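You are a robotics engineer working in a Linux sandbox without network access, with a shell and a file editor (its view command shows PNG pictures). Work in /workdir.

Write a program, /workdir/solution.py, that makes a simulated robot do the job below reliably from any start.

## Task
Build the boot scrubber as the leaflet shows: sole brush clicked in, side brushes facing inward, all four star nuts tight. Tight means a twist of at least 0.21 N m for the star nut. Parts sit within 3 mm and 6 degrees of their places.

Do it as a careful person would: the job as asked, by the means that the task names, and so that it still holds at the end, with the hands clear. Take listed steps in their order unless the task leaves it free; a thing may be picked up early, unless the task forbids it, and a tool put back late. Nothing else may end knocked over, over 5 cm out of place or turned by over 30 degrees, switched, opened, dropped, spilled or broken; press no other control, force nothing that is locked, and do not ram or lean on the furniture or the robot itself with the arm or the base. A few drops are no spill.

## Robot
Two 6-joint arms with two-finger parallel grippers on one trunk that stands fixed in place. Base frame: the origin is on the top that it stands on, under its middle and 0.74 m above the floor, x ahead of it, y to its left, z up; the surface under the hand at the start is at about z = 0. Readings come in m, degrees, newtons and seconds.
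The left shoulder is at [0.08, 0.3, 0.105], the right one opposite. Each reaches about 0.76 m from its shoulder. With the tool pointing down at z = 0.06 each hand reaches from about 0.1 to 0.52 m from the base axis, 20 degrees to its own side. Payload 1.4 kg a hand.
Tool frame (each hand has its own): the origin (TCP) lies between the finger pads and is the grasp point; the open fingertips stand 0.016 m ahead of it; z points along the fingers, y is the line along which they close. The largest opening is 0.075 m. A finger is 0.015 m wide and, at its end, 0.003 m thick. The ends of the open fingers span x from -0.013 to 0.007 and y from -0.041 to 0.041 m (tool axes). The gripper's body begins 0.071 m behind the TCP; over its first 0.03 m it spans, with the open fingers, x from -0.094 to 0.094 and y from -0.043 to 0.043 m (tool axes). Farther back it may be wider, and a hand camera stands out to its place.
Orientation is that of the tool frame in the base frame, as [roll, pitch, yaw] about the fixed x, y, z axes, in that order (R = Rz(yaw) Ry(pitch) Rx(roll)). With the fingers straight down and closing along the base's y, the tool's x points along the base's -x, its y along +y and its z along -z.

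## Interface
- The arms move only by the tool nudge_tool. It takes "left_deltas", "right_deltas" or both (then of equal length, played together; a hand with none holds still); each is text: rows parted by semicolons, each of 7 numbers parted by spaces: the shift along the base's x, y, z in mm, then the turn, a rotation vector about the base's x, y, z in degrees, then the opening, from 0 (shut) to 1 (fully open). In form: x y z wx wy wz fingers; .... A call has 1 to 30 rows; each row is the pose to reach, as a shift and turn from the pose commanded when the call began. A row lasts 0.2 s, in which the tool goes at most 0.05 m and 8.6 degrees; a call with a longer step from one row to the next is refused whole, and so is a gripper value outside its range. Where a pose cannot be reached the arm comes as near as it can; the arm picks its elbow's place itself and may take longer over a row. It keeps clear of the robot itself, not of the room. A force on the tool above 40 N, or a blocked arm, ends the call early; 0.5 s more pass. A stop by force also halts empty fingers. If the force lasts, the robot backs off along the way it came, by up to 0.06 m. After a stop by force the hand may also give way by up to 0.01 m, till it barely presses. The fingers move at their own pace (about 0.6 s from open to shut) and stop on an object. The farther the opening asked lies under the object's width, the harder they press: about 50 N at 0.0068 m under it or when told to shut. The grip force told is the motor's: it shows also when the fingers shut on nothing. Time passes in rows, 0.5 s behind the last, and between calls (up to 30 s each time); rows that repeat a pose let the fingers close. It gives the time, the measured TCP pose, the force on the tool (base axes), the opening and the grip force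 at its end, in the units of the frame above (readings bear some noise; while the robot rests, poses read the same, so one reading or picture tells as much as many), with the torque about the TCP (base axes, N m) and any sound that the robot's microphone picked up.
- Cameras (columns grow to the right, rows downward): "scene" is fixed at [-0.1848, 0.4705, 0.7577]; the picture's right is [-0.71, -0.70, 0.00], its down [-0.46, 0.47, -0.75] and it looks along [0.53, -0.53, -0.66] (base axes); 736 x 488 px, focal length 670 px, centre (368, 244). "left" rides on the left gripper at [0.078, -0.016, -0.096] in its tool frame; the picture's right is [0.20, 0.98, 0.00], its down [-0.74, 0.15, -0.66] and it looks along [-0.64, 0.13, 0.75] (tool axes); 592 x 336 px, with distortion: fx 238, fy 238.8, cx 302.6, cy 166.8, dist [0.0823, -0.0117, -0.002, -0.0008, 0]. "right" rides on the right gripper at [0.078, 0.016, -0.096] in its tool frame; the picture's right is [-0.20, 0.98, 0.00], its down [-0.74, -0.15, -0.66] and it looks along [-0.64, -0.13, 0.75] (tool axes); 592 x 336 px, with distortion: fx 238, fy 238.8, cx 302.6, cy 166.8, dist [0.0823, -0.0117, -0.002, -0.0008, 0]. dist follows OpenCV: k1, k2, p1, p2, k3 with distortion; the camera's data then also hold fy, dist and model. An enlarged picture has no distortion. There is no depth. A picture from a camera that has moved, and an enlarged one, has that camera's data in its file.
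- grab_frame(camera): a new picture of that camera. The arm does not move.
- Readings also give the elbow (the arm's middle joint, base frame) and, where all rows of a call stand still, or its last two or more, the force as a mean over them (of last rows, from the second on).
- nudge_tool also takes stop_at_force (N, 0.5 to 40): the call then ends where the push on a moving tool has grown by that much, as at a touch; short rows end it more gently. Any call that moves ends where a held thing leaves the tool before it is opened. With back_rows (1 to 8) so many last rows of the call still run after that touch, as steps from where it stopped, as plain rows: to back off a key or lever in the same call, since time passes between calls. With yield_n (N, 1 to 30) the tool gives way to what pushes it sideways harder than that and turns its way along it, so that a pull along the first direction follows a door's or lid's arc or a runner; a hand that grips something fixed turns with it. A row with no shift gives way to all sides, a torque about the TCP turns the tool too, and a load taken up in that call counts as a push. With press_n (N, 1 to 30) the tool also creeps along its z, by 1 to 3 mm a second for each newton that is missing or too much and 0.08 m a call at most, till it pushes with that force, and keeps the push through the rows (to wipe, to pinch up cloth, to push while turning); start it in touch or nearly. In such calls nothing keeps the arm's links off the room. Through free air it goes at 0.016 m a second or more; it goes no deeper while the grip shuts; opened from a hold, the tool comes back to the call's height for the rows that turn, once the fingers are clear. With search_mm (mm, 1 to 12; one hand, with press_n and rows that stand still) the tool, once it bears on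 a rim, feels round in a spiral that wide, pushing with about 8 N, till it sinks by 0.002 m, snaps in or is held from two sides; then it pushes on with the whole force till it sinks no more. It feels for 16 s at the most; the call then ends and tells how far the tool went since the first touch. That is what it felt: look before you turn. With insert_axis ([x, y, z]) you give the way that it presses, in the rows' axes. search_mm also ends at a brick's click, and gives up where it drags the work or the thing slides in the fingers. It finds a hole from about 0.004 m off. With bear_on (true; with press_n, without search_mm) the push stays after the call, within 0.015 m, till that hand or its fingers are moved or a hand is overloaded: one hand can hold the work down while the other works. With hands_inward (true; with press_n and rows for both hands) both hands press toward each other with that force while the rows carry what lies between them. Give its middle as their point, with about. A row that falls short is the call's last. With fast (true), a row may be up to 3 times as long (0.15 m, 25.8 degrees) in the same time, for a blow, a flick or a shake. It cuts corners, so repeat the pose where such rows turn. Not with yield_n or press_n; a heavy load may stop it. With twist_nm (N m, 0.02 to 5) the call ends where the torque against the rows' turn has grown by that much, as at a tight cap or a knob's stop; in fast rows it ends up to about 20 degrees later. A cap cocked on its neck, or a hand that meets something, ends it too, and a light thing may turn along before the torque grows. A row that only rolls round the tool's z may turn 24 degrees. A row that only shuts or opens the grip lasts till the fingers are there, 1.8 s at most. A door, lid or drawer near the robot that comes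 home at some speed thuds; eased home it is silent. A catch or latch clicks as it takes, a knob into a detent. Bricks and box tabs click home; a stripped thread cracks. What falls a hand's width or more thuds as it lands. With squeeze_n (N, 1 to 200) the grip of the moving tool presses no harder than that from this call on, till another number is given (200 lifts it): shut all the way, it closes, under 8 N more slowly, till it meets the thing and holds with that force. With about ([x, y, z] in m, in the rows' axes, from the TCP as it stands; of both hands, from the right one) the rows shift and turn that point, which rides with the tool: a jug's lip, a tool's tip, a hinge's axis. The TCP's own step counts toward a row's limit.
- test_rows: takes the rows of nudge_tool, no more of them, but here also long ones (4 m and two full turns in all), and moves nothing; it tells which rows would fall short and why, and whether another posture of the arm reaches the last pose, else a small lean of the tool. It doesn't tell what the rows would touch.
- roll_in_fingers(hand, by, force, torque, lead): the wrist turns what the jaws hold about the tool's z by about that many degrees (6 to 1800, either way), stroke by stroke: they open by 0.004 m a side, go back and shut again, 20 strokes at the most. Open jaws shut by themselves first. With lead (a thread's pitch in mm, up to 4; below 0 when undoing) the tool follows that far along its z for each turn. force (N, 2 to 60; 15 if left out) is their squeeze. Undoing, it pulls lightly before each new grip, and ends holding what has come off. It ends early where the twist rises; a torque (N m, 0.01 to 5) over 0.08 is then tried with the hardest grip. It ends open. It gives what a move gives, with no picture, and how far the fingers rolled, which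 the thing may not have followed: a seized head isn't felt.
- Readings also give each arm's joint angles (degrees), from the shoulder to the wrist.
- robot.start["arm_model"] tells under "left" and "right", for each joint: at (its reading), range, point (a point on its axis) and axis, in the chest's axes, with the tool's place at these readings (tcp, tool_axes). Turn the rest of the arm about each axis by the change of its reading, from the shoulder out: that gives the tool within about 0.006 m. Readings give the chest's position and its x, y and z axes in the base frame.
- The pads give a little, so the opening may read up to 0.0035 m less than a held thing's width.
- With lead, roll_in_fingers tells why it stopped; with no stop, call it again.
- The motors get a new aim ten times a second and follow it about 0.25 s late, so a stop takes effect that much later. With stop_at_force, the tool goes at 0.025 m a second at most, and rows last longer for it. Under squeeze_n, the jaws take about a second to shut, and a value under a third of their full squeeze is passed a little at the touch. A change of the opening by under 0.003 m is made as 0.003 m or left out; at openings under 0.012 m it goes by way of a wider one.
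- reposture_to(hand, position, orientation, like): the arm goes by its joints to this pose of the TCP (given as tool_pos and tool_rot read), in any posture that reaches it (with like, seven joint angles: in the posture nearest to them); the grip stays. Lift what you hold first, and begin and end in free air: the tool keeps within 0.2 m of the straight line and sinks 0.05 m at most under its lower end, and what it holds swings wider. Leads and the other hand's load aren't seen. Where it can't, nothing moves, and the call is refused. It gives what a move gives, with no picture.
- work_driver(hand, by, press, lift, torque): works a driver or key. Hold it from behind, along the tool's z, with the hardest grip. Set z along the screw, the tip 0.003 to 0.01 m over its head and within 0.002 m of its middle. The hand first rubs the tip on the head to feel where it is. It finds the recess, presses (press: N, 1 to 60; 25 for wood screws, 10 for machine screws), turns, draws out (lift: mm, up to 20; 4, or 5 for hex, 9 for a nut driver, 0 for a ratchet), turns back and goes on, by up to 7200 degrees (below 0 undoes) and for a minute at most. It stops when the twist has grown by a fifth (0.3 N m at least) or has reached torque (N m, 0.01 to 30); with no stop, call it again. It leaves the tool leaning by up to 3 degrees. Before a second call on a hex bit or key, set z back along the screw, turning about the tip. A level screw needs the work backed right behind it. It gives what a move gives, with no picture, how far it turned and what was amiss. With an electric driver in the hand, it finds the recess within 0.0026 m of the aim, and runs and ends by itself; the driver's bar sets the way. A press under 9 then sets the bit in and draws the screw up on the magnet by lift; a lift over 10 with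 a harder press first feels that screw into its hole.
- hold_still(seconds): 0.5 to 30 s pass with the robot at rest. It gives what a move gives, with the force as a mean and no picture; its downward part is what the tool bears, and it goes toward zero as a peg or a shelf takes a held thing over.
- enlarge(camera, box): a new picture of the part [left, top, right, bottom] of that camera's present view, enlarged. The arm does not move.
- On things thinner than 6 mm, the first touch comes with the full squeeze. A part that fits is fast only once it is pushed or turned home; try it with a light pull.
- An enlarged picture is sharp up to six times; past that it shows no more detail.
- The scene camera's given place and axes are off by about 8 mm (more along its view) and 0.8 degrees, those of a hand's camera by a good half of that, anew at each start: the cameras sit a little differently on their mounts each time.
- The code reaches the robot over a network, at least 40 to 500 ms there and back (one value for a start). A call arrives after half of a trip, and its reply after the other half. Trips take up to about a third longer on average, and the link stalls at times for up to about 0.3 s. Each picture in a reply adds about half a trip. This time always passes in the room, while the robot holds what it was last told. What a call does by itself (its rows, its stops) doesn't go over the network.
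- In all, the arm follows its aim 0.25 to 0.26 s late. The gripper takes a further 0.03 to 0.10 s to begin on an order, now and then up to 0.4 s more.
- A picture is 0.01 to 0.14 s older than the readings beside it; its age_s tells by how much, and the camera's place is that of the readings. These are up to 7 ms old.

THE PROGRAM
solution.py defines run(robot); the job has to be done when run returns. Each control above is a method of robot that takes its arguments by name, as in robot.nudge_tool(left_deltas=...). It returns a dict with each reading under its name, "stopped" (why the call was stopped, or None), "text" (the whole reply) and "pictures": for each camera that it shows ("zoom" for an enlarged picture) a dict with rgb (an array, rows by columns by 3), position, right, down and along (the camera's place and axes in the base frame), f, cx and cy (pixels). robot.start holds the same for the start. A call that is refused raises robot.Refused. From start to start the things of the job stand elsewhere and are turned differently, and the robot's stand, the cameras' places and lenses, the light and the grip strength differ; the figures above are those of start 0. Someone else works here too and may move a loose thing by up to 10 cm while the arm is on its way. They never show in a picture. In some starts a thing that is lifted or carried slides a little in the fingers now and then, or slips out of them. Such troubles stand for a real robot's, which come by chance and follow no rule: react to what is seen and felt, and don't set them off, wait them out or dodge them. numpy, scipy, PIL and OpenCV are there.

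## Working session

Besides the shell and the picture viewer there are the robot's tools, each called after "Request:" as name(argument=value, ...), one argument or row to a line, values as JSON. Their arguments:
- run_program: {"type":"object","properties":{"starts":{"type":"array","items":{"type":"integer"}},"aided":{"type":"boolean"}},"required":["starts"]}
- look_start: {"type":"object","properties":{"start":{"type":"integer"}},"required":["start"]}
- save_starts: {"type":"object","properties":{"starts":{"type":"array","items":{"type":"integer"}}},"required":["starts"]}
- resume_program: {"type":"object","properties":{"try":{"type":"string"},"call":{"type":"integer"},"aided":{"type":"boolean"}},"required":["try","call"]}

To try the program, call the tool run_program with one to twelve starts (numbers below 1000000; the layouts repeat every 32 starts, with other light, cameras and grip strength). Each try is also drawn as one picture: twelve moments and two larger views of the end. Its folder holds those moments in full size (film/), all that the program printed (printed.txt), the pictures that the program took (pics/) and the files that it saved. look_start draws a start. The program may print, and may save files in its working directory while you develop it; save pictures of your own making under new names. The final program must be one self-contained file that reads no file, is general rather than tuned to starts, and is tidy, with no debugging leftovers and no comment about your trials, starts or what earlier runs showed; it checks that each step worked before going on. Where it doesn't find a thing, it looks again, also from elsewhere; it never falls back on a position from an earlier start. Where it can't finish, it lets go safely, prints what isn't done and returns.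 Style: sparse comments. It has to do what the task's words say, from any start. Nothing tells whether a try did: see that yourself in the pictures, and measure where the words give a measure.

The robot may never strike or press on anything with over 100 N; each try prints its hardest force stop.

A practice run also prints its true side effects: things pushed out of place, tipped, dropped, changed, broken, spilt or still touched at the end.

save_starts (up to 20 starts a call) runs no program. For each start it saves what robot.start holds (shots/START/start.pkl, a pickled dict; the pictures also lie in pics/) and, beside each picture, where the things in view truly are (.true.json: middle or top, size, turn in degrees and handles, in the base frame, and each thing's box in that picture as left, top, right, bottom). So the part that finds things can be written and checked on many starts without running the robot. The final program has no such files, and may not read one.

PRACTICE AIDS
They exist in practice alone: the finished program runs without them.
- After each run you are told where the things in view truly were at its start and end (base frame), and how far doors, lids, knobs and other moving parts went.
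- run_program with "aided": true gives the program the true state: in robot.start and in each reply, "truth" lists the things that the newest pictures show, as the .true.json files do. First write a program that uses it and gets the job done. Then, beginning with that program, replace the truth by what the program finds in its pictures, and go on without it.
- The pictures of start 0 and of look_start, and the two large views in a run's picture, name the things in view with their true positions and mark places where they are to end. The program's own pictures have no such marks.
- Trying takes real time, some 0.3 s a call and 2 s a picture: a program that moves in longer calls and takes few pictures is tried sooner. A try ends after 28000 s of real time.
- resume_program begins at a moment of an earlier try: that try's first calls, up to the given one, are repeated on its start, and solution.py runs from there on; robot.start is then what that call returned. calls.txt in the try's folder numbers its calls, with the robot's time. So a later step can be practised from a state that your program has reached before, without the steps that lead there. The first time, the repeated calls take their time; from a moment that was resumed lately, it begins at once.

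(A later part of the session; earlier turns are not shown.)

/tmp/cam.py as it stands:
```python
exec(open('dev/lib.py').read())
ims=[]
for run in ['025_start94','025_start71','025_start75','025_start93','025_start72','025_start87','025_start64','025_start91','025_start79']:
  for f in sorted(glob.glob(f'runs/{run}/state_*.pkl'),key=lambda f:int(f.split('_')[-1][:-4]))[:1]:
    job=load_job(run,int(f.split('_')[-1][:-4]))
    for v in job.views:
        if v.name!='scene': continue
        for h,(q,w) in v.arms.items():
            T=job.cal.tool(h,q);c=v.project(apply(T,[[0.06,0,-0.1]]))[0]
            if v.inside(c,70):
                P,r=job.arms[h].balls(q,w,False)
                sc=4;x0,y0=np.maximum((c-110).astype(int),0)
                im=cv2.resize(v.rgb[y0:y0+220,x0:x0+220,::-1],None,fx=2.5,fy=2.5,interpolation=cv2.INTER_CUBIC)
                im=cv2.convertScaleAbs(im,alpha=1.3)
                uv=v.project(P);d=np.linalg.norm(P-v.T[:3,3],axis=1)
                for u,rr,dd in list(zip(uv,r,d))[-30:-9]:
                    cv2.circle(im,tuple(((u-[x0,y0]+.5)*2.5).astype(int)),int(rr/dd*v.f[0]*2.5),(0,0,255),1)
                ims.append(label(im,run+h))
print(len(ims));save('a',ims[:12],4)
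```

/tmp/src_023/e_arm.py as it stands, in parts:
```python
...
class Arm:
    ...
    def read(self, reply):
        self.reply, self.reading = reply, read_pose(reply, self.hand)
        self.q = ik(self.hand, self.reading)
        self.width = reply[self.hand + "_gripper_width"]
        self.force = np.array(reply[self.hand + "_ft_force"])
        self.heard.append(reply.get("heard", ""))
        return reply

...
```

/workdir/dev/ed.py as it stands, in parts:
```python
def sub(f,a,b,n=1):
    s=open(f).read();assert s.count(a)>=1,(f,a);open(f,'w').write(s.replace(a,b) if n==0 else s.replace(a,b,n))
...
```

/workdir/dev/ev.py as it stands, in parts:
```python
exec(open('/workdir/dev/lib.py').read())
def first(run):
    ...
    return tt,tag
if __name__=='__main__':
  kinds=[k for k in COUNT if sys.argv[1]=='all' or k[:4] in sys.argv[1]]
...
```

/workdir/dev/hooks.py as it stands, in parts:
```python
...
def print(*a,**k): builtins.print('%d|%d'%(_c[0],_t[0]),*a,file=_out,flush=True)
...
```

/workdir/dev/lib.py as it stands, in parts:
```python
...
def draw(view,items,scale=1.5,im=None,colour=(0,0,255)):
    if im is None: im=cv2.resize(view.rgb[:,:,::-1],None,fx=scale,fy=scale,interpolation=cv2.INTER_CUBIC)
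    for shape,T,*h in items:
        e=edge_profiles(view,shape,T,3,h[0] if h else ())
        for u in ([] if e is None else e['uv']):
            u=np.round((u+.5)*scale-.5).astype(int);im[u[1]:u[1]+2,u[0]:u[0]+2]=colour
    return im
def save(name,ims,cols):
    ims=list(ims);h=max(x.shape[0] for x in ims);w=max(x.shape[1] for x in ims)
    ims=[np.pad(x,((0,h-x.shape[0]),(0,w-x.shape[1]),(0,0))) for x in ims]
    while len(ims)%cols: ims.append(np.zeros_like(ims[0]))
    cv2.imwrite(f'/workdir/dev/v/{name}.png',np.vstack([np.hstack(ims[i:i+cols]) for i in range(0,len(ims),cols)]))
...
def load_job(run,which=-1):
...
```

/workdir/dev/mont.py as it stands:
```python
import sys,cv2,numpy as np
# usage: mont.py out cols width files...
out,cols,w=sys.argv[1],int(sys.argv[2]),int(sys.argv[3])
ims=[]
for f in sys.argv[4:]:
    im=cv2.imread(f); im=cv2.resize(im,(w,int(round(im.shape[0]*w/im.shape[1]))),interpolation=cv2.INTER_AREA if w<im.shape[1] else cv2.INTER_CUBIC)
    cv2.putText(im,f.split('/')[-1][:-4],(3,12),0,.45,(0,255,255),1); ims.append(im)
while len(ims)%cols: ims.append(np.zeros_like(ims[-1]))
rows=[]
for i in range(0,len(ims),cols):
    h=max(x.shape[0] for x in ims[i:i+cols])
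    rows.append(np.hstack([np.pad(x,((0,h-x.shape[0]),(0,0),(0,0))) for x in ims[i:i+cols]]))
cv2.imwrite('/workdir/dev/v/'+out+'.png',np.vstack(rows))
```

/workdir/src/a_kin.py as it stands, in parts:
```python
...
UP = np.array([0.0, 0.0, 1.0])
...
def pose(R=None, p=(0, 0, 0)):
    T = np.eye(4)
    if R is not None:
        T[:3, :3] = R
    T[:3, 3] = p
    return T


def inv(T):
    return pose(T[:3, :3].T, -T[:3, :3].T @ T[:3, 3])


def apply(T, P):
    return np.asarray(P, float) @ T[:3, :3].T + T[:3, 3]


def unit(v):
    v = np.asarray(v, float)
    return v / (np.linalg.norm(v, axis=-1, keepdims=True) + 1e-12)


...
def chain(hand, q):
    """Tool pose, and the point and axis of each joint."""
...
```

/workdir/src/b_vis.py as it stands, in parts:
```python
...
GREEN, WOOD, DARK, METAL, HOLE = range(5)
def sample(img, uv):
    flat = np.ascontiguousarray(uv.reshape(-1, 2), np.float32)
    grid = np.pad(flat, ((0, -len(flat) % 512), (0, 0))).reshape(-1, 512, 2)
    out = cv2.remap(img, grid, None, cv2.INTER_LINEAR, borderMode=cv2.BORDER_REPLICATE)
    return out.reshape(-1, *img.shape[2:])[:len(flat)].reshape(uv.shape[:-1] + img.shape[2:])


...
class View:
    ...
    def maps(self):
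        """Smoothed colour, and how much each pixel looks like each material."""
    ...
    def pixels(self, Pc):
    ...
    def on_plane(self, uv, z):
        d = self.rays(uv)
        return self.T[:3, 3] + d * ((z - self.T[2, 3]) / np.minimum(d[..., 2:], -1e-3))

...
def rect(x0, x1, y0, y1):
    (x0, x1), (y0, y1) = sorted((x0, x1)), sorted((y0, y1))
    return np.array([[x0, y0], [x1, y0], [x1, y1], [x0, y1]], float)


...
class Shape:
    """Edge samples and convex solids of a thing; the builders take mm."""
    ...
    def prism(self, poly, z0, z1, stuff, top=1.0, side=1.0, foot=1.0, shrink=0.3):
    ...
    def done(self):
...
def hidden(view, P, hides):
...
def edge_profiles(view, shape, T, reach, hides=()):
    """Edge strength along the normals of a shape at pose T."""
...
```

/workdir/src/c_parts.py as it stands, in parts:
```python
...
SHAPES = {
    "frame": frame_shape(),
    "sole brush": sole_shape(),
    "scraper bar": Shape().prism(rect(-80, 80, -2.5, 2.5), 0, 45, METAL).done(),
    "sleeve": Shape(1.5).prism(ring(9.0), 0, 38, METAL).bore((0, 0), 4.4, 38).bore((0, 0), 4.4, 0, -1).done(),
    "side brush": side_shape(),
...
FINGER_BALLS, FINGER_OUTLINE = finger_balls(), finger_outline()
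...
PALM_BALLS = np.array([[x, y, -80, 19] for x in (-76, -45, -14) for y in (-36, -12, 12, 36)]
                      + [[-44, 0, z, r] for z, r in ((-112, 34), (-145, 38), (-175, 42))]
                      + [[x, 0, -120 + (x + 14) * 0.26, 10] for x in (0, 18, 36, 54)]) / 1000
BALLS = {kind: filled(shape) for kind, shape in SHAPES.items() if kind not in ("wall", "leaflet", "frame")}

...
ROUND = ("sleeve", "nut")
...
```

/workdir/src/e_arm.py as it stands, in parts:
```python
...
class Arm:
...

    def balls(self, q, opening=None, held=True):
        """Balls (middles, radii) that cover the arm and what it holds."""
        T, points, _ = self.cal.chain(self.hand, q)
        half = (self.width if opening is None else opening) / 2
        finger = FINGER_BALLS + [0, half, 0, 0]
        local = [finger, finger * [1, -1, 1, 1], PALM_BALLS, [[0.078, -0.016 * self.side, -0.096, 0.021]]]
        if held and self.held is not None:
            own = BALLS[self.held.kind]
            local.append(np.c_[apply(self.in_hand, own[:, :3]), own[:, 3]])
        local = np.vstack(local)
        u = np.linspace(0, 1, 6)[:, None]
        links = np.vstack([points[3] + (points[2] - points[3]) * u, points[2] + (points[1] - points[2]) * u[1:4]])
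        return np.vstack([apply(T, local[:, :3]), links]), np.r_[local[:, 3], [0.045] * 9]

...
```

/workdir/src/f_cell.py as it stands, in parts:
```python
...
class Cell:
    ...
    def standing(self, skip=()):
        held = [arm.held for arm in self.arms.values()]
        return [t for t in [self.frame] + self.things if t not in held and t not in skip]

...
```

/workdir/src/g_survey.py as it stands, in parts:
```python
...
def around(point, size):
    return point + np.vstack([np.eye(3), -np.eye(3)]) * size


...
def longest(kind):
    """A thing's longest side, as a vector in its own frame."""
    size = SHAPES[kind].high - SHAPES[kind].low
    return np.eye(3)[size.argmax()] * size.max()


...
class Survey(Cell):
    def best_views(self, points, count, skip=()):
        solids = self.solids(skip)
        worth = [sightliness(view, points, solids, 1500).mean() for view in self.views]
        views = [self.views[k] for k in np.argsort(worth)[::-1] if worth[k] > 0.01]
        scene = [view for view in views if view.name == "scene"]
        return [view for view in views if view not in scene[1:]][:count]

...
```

View /workdir/dev/v/a.png

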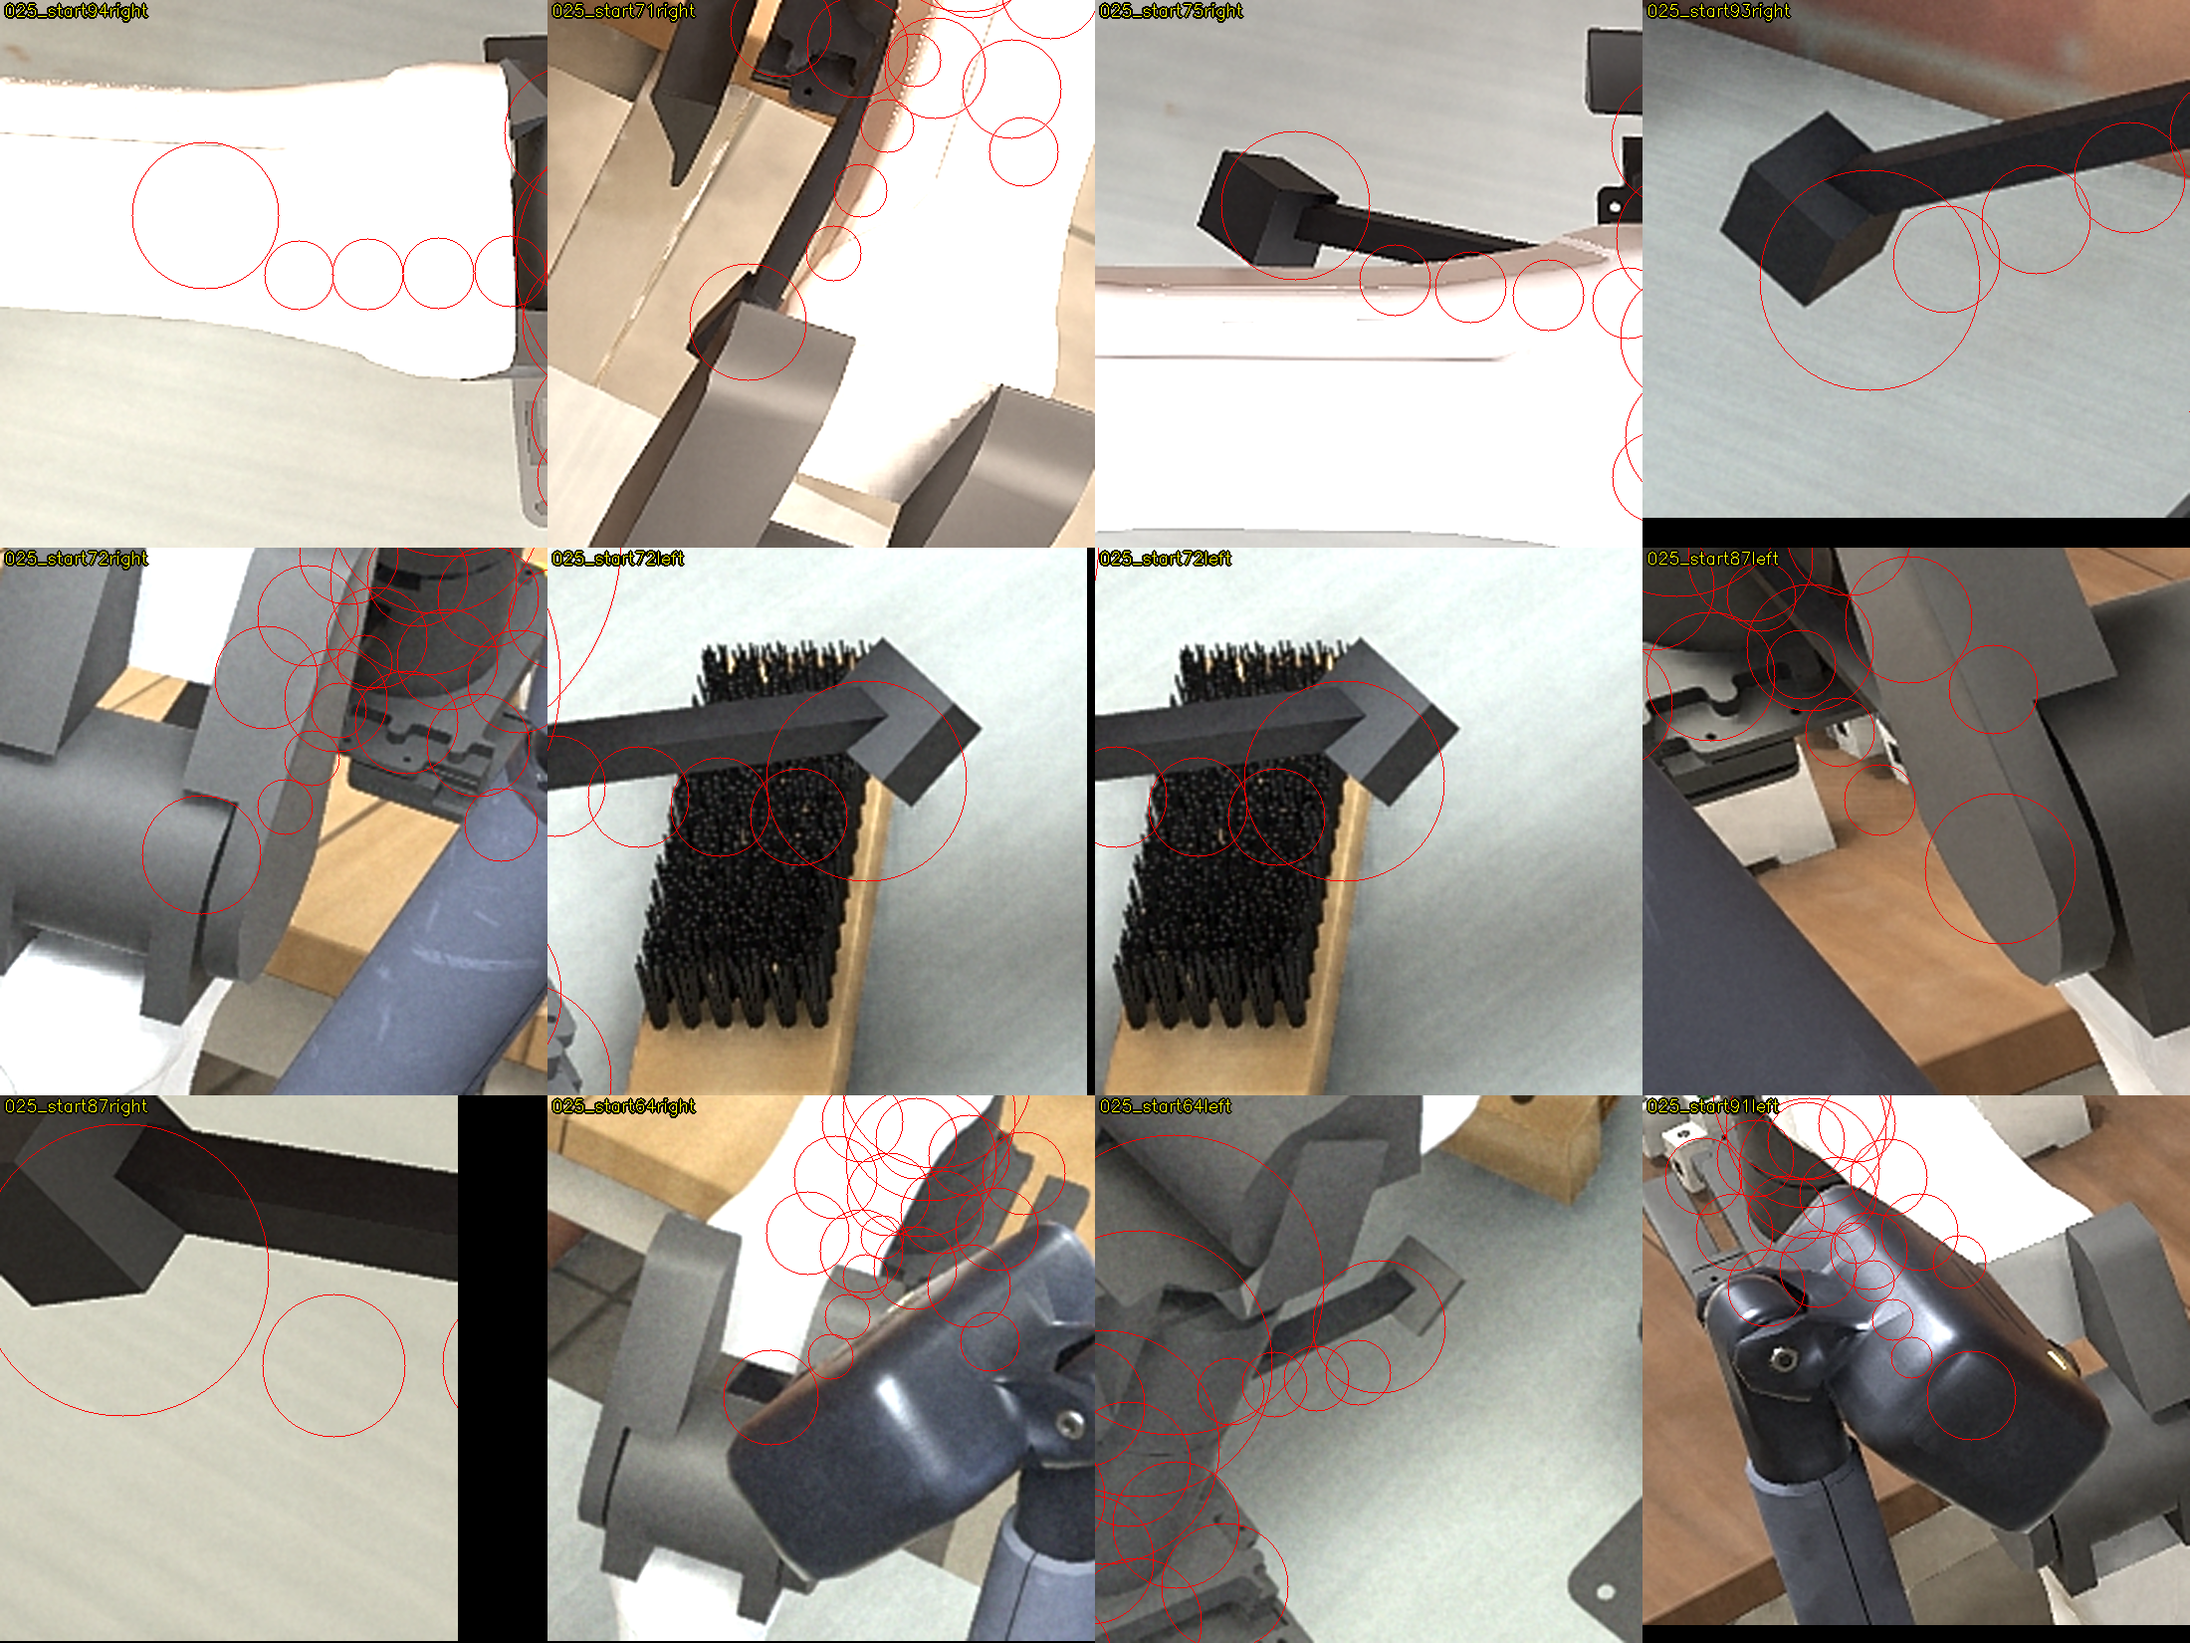

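```bash
cd /workdir; for r in runs/0{17,18,19,2}*; do n=$(grep -c "STEP deliver" $r/out.txt 2>/dev/null); l=$(grep "! stopped.*left the tool" $r/out.txt 2>/dev/null | cut -c1-12 | tr '\n' ' '); echo "$(basename $r) delivers=$n $l"; done | grep -v "delivers=0 $"; grep -n "TROUBLE\|PLAN\|heard" runs/025_start93/out.txt | tail -32 | cut -c1-150
```

```text
022_start14 delivers=12 
022_start3 delivers=11 
022_start31 delivers=12 
022_start6 delivers=21 
023_start1 delivers=15 
023_start32 delivers=11 
023_start40 delivers=8 
023_start44 delivers=18 
023_start51 delivers=14 
023_start54 delivers=12 
023_start55 delivers=14 
025_start64 delivers=12 
025_start71 delivers=1 120|263    ! 
025_start72 delivers=14 
025_start75 delivers=2 141|305    ! 
025_start79 delivers=12 
025_start87 delivers=13 
025_start91 delivers=14 
025_start93 delivers=17 
025_start94 delivers=7 
41:108|234 PLAN sole brush [263.29 536.94  23.  ] tilt 0 seat 0 left cost 0.7 lean 10 skew 0 open 75 cpu 0.0
46:114|251 TROUBLE the sole brush isn't where it was
59:153|307 PLAN sole brush [262.98 536.35  23.72] tilt 0 seat 0 left cost 3.5 lean 30 skew 0 open 75 cpu 0.1
80:175|351 TROUBLE left hand out of reach, approached as far as the arm can
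90:182|360 TROUBLE the left arm didn't get there
109:201|388 TROUBLE left hand out of reach, approached as far as the arm can
121:210|404 TROUBLE the left arm didn't get there
131:218|421 PLAN sole brush [162.  -6.  23.] tilt 0 seat 0 left cost 1.8 lean -10 skew 0 open 75 cpu 0.1
158:248|478    ! heard snap
168:252|483 PLAN scraper bar [494.06 613.92  29.6 ] tilt 0 seat 0 left cost 6.0 lean 20 skew 13 open 29 cpu 0.4
200:283|542 PLAN sleeve [427.17  11.29  19.26] tilt 0 seat 3 left cost 0.9 lean 30 skew 0 open 42 cpu 2.7
228:309|594 PLAN sleeve [542.66 109.52  21.98] tilt 1 seat 1 left cost 0.9 lean 29 skew 0 open 42 cpu 1.9
260:339|651 PLAN sleeve [375.45 476.85  19.05] tilt 0 seat 2 left cost 0.9 lean 30 skew 0 open 42 cpu 1.6
289:367|703 PLAN sleeve [307.13 112.55  18.43] tilt 1 seat 0 left cost 0.9 lean 31 skew 0 open 42 cpu 0.9
318:392|748 PLAN side brush [292.21 -44.18  22.12] tilt 0 seat 1 left cost 0.7 lean 10 skew 0 open 75 cpu 0.1
344:414|790 PLAN side brush [ 81.55 499.37  22.  ] tilt 0 seat 0 left cost 0.7 lean 10 skew 0 open 75 cpu 0.1
375:444|849 PLAN nut [395.99 100.77   8.63] tilt 0 seat 2 left cost 0.7 lean 10 skew 0 open 55 cpu 3.6
379:448|858 TROUBLE the nut isn't where it was
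390:487|928 PLAN nut [145.44 148.78   8.56] tilt 1 seat 0 left cost 0.7 lean 10 skew 0 open 55 cpu 3.8
469:582|1180 PLAN nut [353.88  59.58   7.97] tilt 0 seat 2 left cost 0.7 lean 10 skew 0 open 55 cpu 2.5
542:672|1418 PLAN nut [529.44 278.44  18.81] tilt 0 seat 1 left cost 1.3 lean 20 skew 0 open 55 cpu 1.4
629:768|1669 PLAN nut [483.21 191.6   16.62] tilt 0 seat 3 left cost 1.5 lean 15 skew 0 open 55 cpu 0.8
```

```bash
cd /workdir && python3 dev/mont.py a 2 800 runs/025_start71/film/$(ls runs/025_start71/film | tail -2 | head -1) runs/025_start75/film/$(ls runs/025_start75/film | tail -2 | head -1) runs/025_start71/o/125_frame.jpg runs/025_start94/o/140_solebrush.jpg runs/025_start93/o/114_solebrush.jpg runs/025_start93/o/111_solebrush.jpg; ls runs/025_start71/film
```

```text
00_0s.png
01_21s.png
02_47s.png
03_80s.png
04_106s.png
05_136s.png
06_223s.png
07_286s.png
08_365s.png
09_462s.png
10_572s.png
11_684s.png
```

View /workdir/dev/v/a.png

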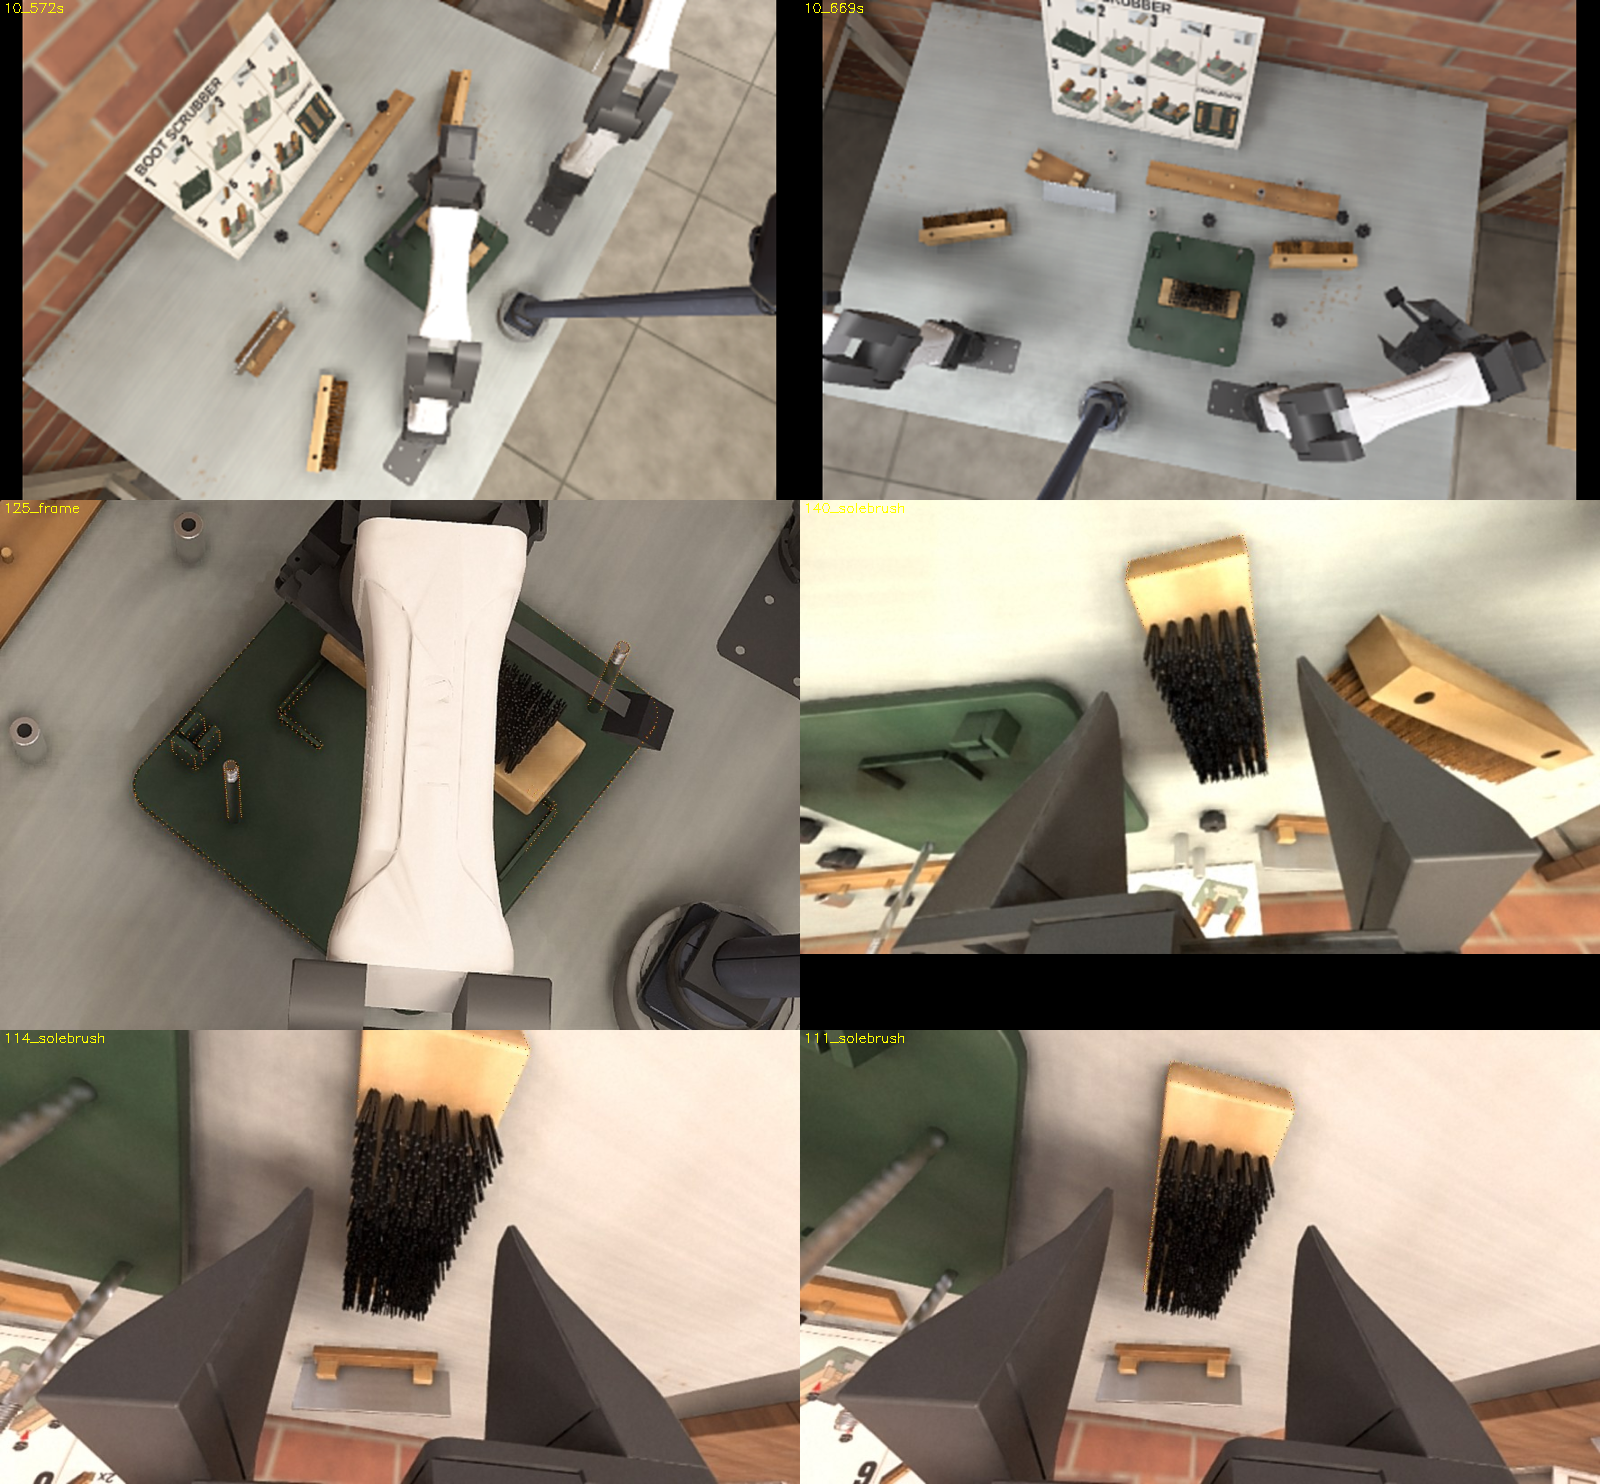

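```bash
cd /workdir && rm -rf /tmp/src_025 && cp -r src /tmp/src_025 && cat dev/ed.py
python3 - <<'E'
exec(open('/workdir/dev/ed.py').read())
sub(P,'''
                      + [[-44, 0, z, r] for z, r in ((-112, 34), (-145, 38), (-175, 42))]
                      + [[x, 0, -120 + (x + 14) * 0.26, 10] for x in (0, 18, 36, 54)]) / 1000''','''
                      + [[-44, 0, z, r] for z, r in ((-112, 34), (-145, 38), (-175, 42))]
                      + [[x, 17, -130 + x * 0.3, 11] for x in (0, 18, 36, 54)] + [[85, 17.5, -104, 25]]) / 1000''')
sub(A,'''        T, points, _ = self.cal.chain(self.hand, q)
        half = (self.width if opening is None else opening) / 2
        finger = FINGER_BALLS + [0, half, 0, 0]
        local = [finger, finger * [1, -1, 1, 1], PALM_BALLS, [[0.078, -0.016 * self.side, -0.096, 0.021]]]
''','''        T, points, _ = self.cal.chain(self.hand, q)
        local = [self.hand_balls(self.width if opening is None else opening)]
''')
sub(A,'''    def balls(self, q,''','''    def hand_balls(self, opening):
        finger = FINGER_BALLS + [0, opening / 2, 0, 0]
        return np.vstack([finger, finger * [1, -1, 1, 1], PALM_BALLS * [1, -self.side, 1, 1]])

    def balls(self, q,''')
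E
sed -i 's/ims\[:12\]/[ims[k] for k in (2,3,5,8,10,12,13,14)]/' /tmp/cam.py; python3 /tmp/cam.py; python3 -c "
import json;print(json.load(open('/workdir/shots/0/pics/000_scene.true.json'))['things'][3])"
```

```text
def sub(f,a,b,n=1):
    s=open(f).read();assert s.count(a)>=1,(f,a);open(f,'w').write(s.replace(a,b) if n==0 else s.replace(a,b,n))
def cut(f,a,b,new):
    s=open(f).read();i=s.index(a);j=s.index(b,i+1) if b else len(s);open(f,'w').write(s[:i]+new+s[j:])
K,V,P,C,A,CELL,S,H,J=['/workdir/src/'+n+'.py' for n in 'a_kin b_vis c_parts d_cal e_arm f_cell g_survey h_plan i_job'.split()]
HOOKS='/workdir/dev/hooks.py'
15
{'name': 'scraper bar', 'centre': [0.45, 0.281, 0.031], 'size': [0.16, 0.005, 0.045], 'yaw': -78.0, 'tilt': 0, 'foot_top_z': [0.009, 0.054], 'box': [74, 342, 145, 413]}
```

View /workdir/dev/v/a.png

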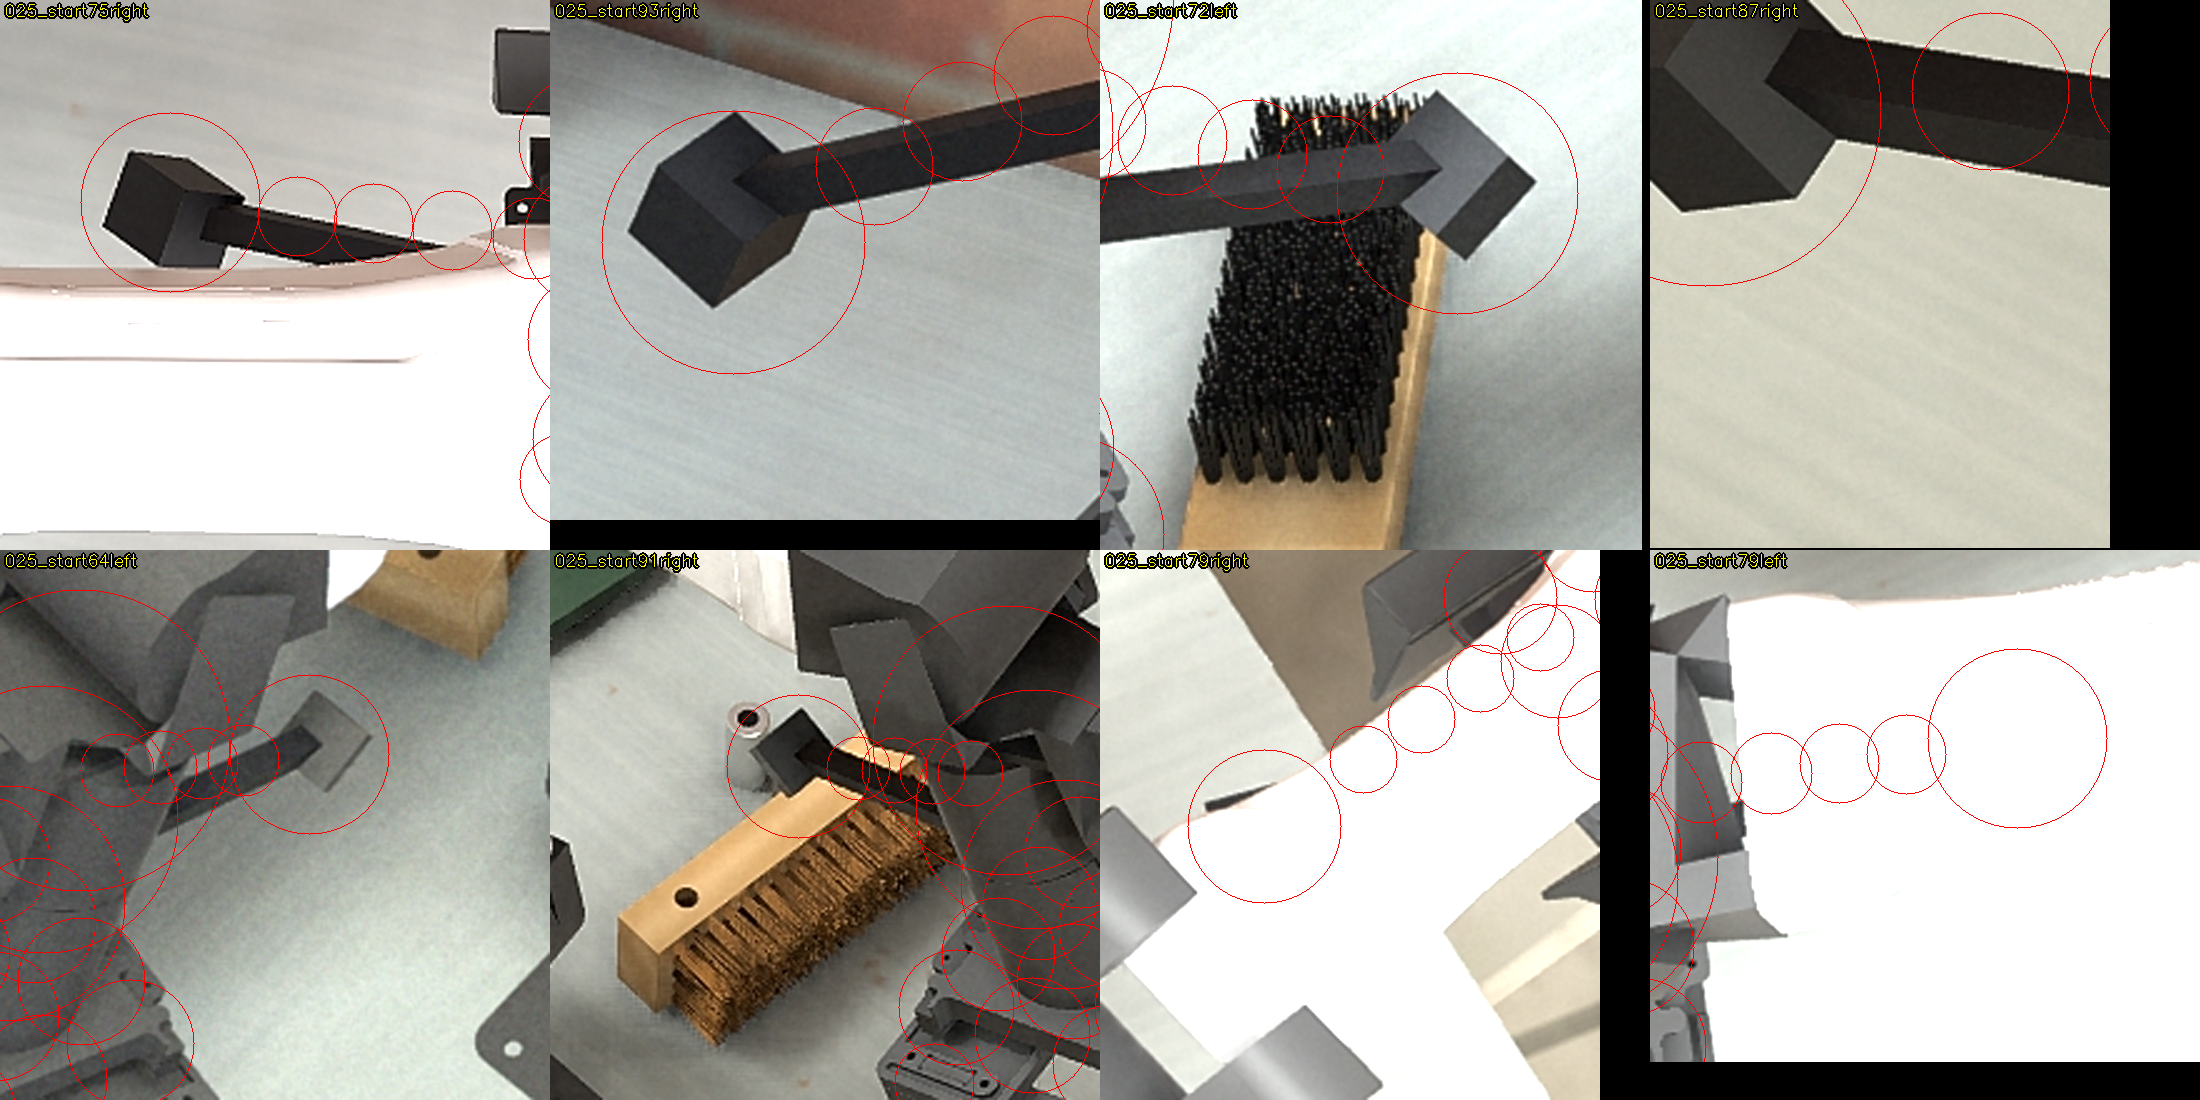

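```bash
cd /workdir && sed -i 's/\[\[x, 17, -130 + x \* 0.3, 11\]/[[x, 15, -121 + x * 0.2, 11]/' src/c_parts.py && cat > dev/rum.py <<'E'
exec(open('/workdir/dev/lib.py').read())

def boxed(shape):
    """A coarse stand-in for a shape, made of boxes."""
    s = Shape(np.ptp(shape.corners, axis=0).max() * 1000 / 6)
    for low, high in shape.boxes * 1000:
        s.prism(rect(low[0], high[0], low[1], high[1]), low[2], high[2], METAL)
    return s.done()

def stray_edges(view, known, near):
    """A view's edges that no known thing explains, by their doubled angles, and where there can be any."""
    img = np.log(view.maps()[0] + 30)
    gx, gy = cv2.Sobel(img, -1, 1, 0), cv2.Sobel(img, -1, 0, 1)
    c, s = (gy * gy - gx * gx).sum(2), -2 * (gx * gy).sum(2)
    uv = np.stack(np.meshgrid(*[np.arange(3, n, 6) for n in view.size]), -1)
    free = ~hidden(view, view.on_plane(uv.reshape(-1, 2), near[2]), view.hides)
    free = cv2.erode(cv2.resize(np.float32(free).reshape(uv.shape[:2]), img.shape[1::-1]), np.ones((9, 9)))
    scale = view.f[0] / np.linalg.norm(near - view.T[:3, 3])
    for shape, T in known:
        e = edge_profiles(view, shape, T, 1)
        for u in e["uv"].astype(int) if e else ():
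            cv2.circle(free, tuple(u), int(0.003 * scale + 2), 0, -1)
    return cv2.merge([c, s, np.hypot(c, s) + TH]) / (np.hypot(c, s) + TH)[..., None] * free[..., None], scale

TH=0.1
def likeness(fields, box, R, p):
    """How well boxes at these rotations and places lie along the edges."""
    total, count = 0, 0.5 * len(box.P)
    P, D, n1, n2 = (np.float32(v) for v in (box.P - box.middle, box.D, box.n1, box.n2))
    for view, field in fields:
        M = inv(view.T)
        Rc, pc = np.float32(M[:3, :3] @ R).transpose(0, 2, 1), np.float32(apply(M, p))[:, None]
        Pc, Dc, eye = P @ Rc + pc, D @ Rc, -(Rc @ pc.transpose(0, 2, 1))[..., 0]
        shown = (eye @ n1.T > (P * n1).sum(1)) | (eye @ n2.T > (P * n2).sum(1))
        u, v = (Dc[..., k] * Pc[..., 2] - Pc[..., k] * Dc[..., 2] for k in (0, 1))
        f = sample(field, view.pixels(Pc))
        total = total + (shown * (f[..., 0] * (u * u - v * v) + f[..., 1] * 2 * u * v) / (u * u + v * v + 1e-12)).sum(1)
        count = count + (shown * f[..., 2]).sum(1)
    return total / count

def rummage(self, kind, near, radius, views):
    shape, box, rng = SHAPES[kind], boxed(SHAPES[kind]), self.rng
    size = np.ptp(shape.corners, axis=0).max()
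    known = [(t.shape, t.T) for t in self.standing() if t.kind != 'wall']
    edges = [stray_edges(view, known, near) for view in views]
    n = N0
    faces = Rotation.create_group("O").as_matrix()
    faces = faces[np.abs(faces[:, 2] @ unit(longest(kind))) < (2 if kind in ROUND else 0.5)]
    lean = rng.normal(0, 0.25, (n, 3)) * (rng.random((n, 1)) < 0.5)
    R = Rotation.from_rotvec(np.outer(rng.uniform(0, 2 * np.pi, n), UP)).as_matrix() @ Rotation.from_rotvec(lean).as_matrix() @ faces[rng.integers(len(faces), size=n)]
    floor = lambda R: -((box.corners - box.middle) @ R[:, 2].T).min(0)
    p = np.c_[near[:2] + rng.normal(0, radius / 2, (n, 2)), floor(R) + rng.choice([0, 0, 0, 0.015, 0.03], n)]
    for blur, keep, tries in STAGES:
        blur = max(blur * size ** 0.5 / 0.4, 0.001)
        fields = []
        for view, (field, scale) in zip(views, edges):
            f = cv2.GaussianBlur(field, (0, 0), blur * scale)
            f[..., :2] *= (np.tanh(np.hypot(f[..., :1], f[..., 1:2]) * max(blur * scale / GAIN, 1)) / (np.hypot(f[..., :1], f[..., 1:2]) + 1e-6))
            f[[0, -1]] = f[:, [0, -1]] = 0
            fields.append((view, f))
        score = np.concatenate([likeness(fields, box, R[k:k + 2000], p[k:k + 2000]) for k in range(0, len(p), 2000)])
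        best = np.argsort(-score)[:keep]
        R, p, score = R[best], p[best], score[best]
        for _ in range(tries):
            turn = rng.normal(0, blur, (keep, 3)) / np.linalg.norm((box.high - box.middle) * (1 - np.eye(3)), axis=1)
            S, q = R @ Rotation.from_rotvec(turn * 0.7).as_matrix(), p + rng.normal(0, blur * 0.7, (keep, 3))
            q[:, 2] = np.maximum(q[:, 2], floor(S) - 0.002)
            new = likeness(fields, box, S, q)
            up = new > score
            R[up], p[up], score[up] = S[up], q[up], new[up]
        self.fields=getattr(self,'fields',[])+[fields]
    out = []
    for k in np.argsort(-score):
        T = pose(R[k], p[k] - R[k] @ box.middle)
        if all(np.linalg.norm(p[k] - p[j]) > 0.012 or abs((R[k] @ longest(kind)) @ (R[j] @ longest(kind))) < 0.98 * size ** 2 for _, _, j in out):
            out.append((score[k], T, k))
    return [o[:2] for o in out[:8]]
N0=60000;GAIN=2.0
STAGES=((0.009,2000,12),(0.006,1000,16),(0.004,400,24),(0.002,200,30))
if __name__=='__main__':
  ims=[]
  for run,call,kind,near in (('025_start71',172,'sole brush',(.24,-.05,.02)),('025_start75',192,'scraper bar',(.42,.11,.02)),('025_start94',418,'side brush',(.35,-.44,.02))):
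    job=load_job(run,call);near=np.array(near)
    views=job.best_views(around(near,0.07),6)
    t=time.time();res=rummage(job,kind,near,0.16,views);print(run,'%.1fs'%(time.time()-t),[v.name for v in views])
    for s,T in res: print('  %.2f'%s,apply(T,SHAPES[kind].middle)*1000,'long',T[:3,:3]@unit(longest(kind)),'up',T[2,:3])
    for v in views[:3]: ims.append(cv2.resize(draw(v,[(boxed(SHAPES[kind]),res[0][1])],1.5,draw(v,[(SHAPES[kind],res[0][1])],1.5),(0,255,0)),(740,440)))
    f=job.fields[2][0][1];ims.append(cv2.resize(np.uint8(np.dstack([f[...,0]*127+127,f[...,1]*127+127,f[...,2]*127])),(740,440)))
  save('a',ims,4)
E
python3 dev/rum.py
```

```text
025_start71 3.7s ['scene', 'right', 'left', 'right', 'left', 'left']
  0.32 [208.09 -88.57  45.99] long [ 0.98 -0.17 -0.02] up [-0.24 -0.02  0.97]
  0.30 [211.42 -85.96  34.73] long [ 1.   -0.07  0.07] up [0.27 0.07 0.96]
  0.26 [204.65 -79.48  37.64] long [-0.96  0.25  0.12] up [-0.22  0.12  0.97]
  0.26 [209.17 -82.14  48.97] long [-0.93  0.24  0.29] up [-0.25  0.29  0.92]
  0.26 [210.76 -81.48  42.89] long [-0.96 -0.02 -0.28] up [ 0.25 -0.28 -0.93]
025_start75 2.4s ['scene', 'right', 'left', 'right', 'right', 'left']
  0.46 [414.56 154.22  17.31] long [ 0.   -1.    0.03] up [ 0.03  0.73 -0.68]
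  0.40 [409.71 150.35  27.7 ] long [ 0.   -1.    0.02] up [ 0.02 -0.78  0.62]
  0.39 [409.97 150.43  27.61] long [ 0.07 -0.98 -0.17] up [-0.17  0.78 -0.6 ]
  0.35 [410.97 155.4   26.24] long [ 0.08  0.97 -0.21] up [-0.21 -0.93 -0.29]
  0.33 [413.2  177.14  19.21] long [-0.01 -1.    0.04] up [ 0.04  0.86 -0.5 ]
  0.33 [453.09 154.86  33.76] long [ 0.    1.   -0.02] up [-0.02 -1.   -0.07]
  0.33 [409.71 165.69  26.27] long [-0.1   0.98  0.19] up [0.19 0.85 0.5 ]
  0.32 [456.42 180.81  31.66] long [-0.05  0.99  0.1 ] up [0.1  0.96 0.26]
025_start94 3.6s ['scene', 'right', 'right', 'right', 'right', 'left']
  0.37 [ 379.36 -440.27   25.42] long [-0.24  0.97 -0.  ] up [-1.   -0.    0.07]
  0.33 [ 372.01 -431.64   29.6 ] long [-0.22  0.98  0.02] up [-0.99  0.02 -0.14]
  0.32 [ 377.26 -440.37   53.27] long [-0.21  0.98 -0.  ] up [ 1.   -0.   -0.05]
  0.31 [ 378.49 -441.68   40.79] long [ 0.23 -0.97  0.12] up [0.99 0.12 0.11]
  0.31 [ 377.92 -442.03   38.73] long [ 0.24 -0.96 -0.17] up [ 0.99 -0.17  0.02]
  0.30 [ 378.08 -430.85   43.17] long [-0.23  0.97  0.09] up [-0.99  0.09  0.14]
  0.29 [ 384.2  -453.76   28.53] long [ 0.23 -0.97  0.02] up [-0.98  0.02 -0.18]
```

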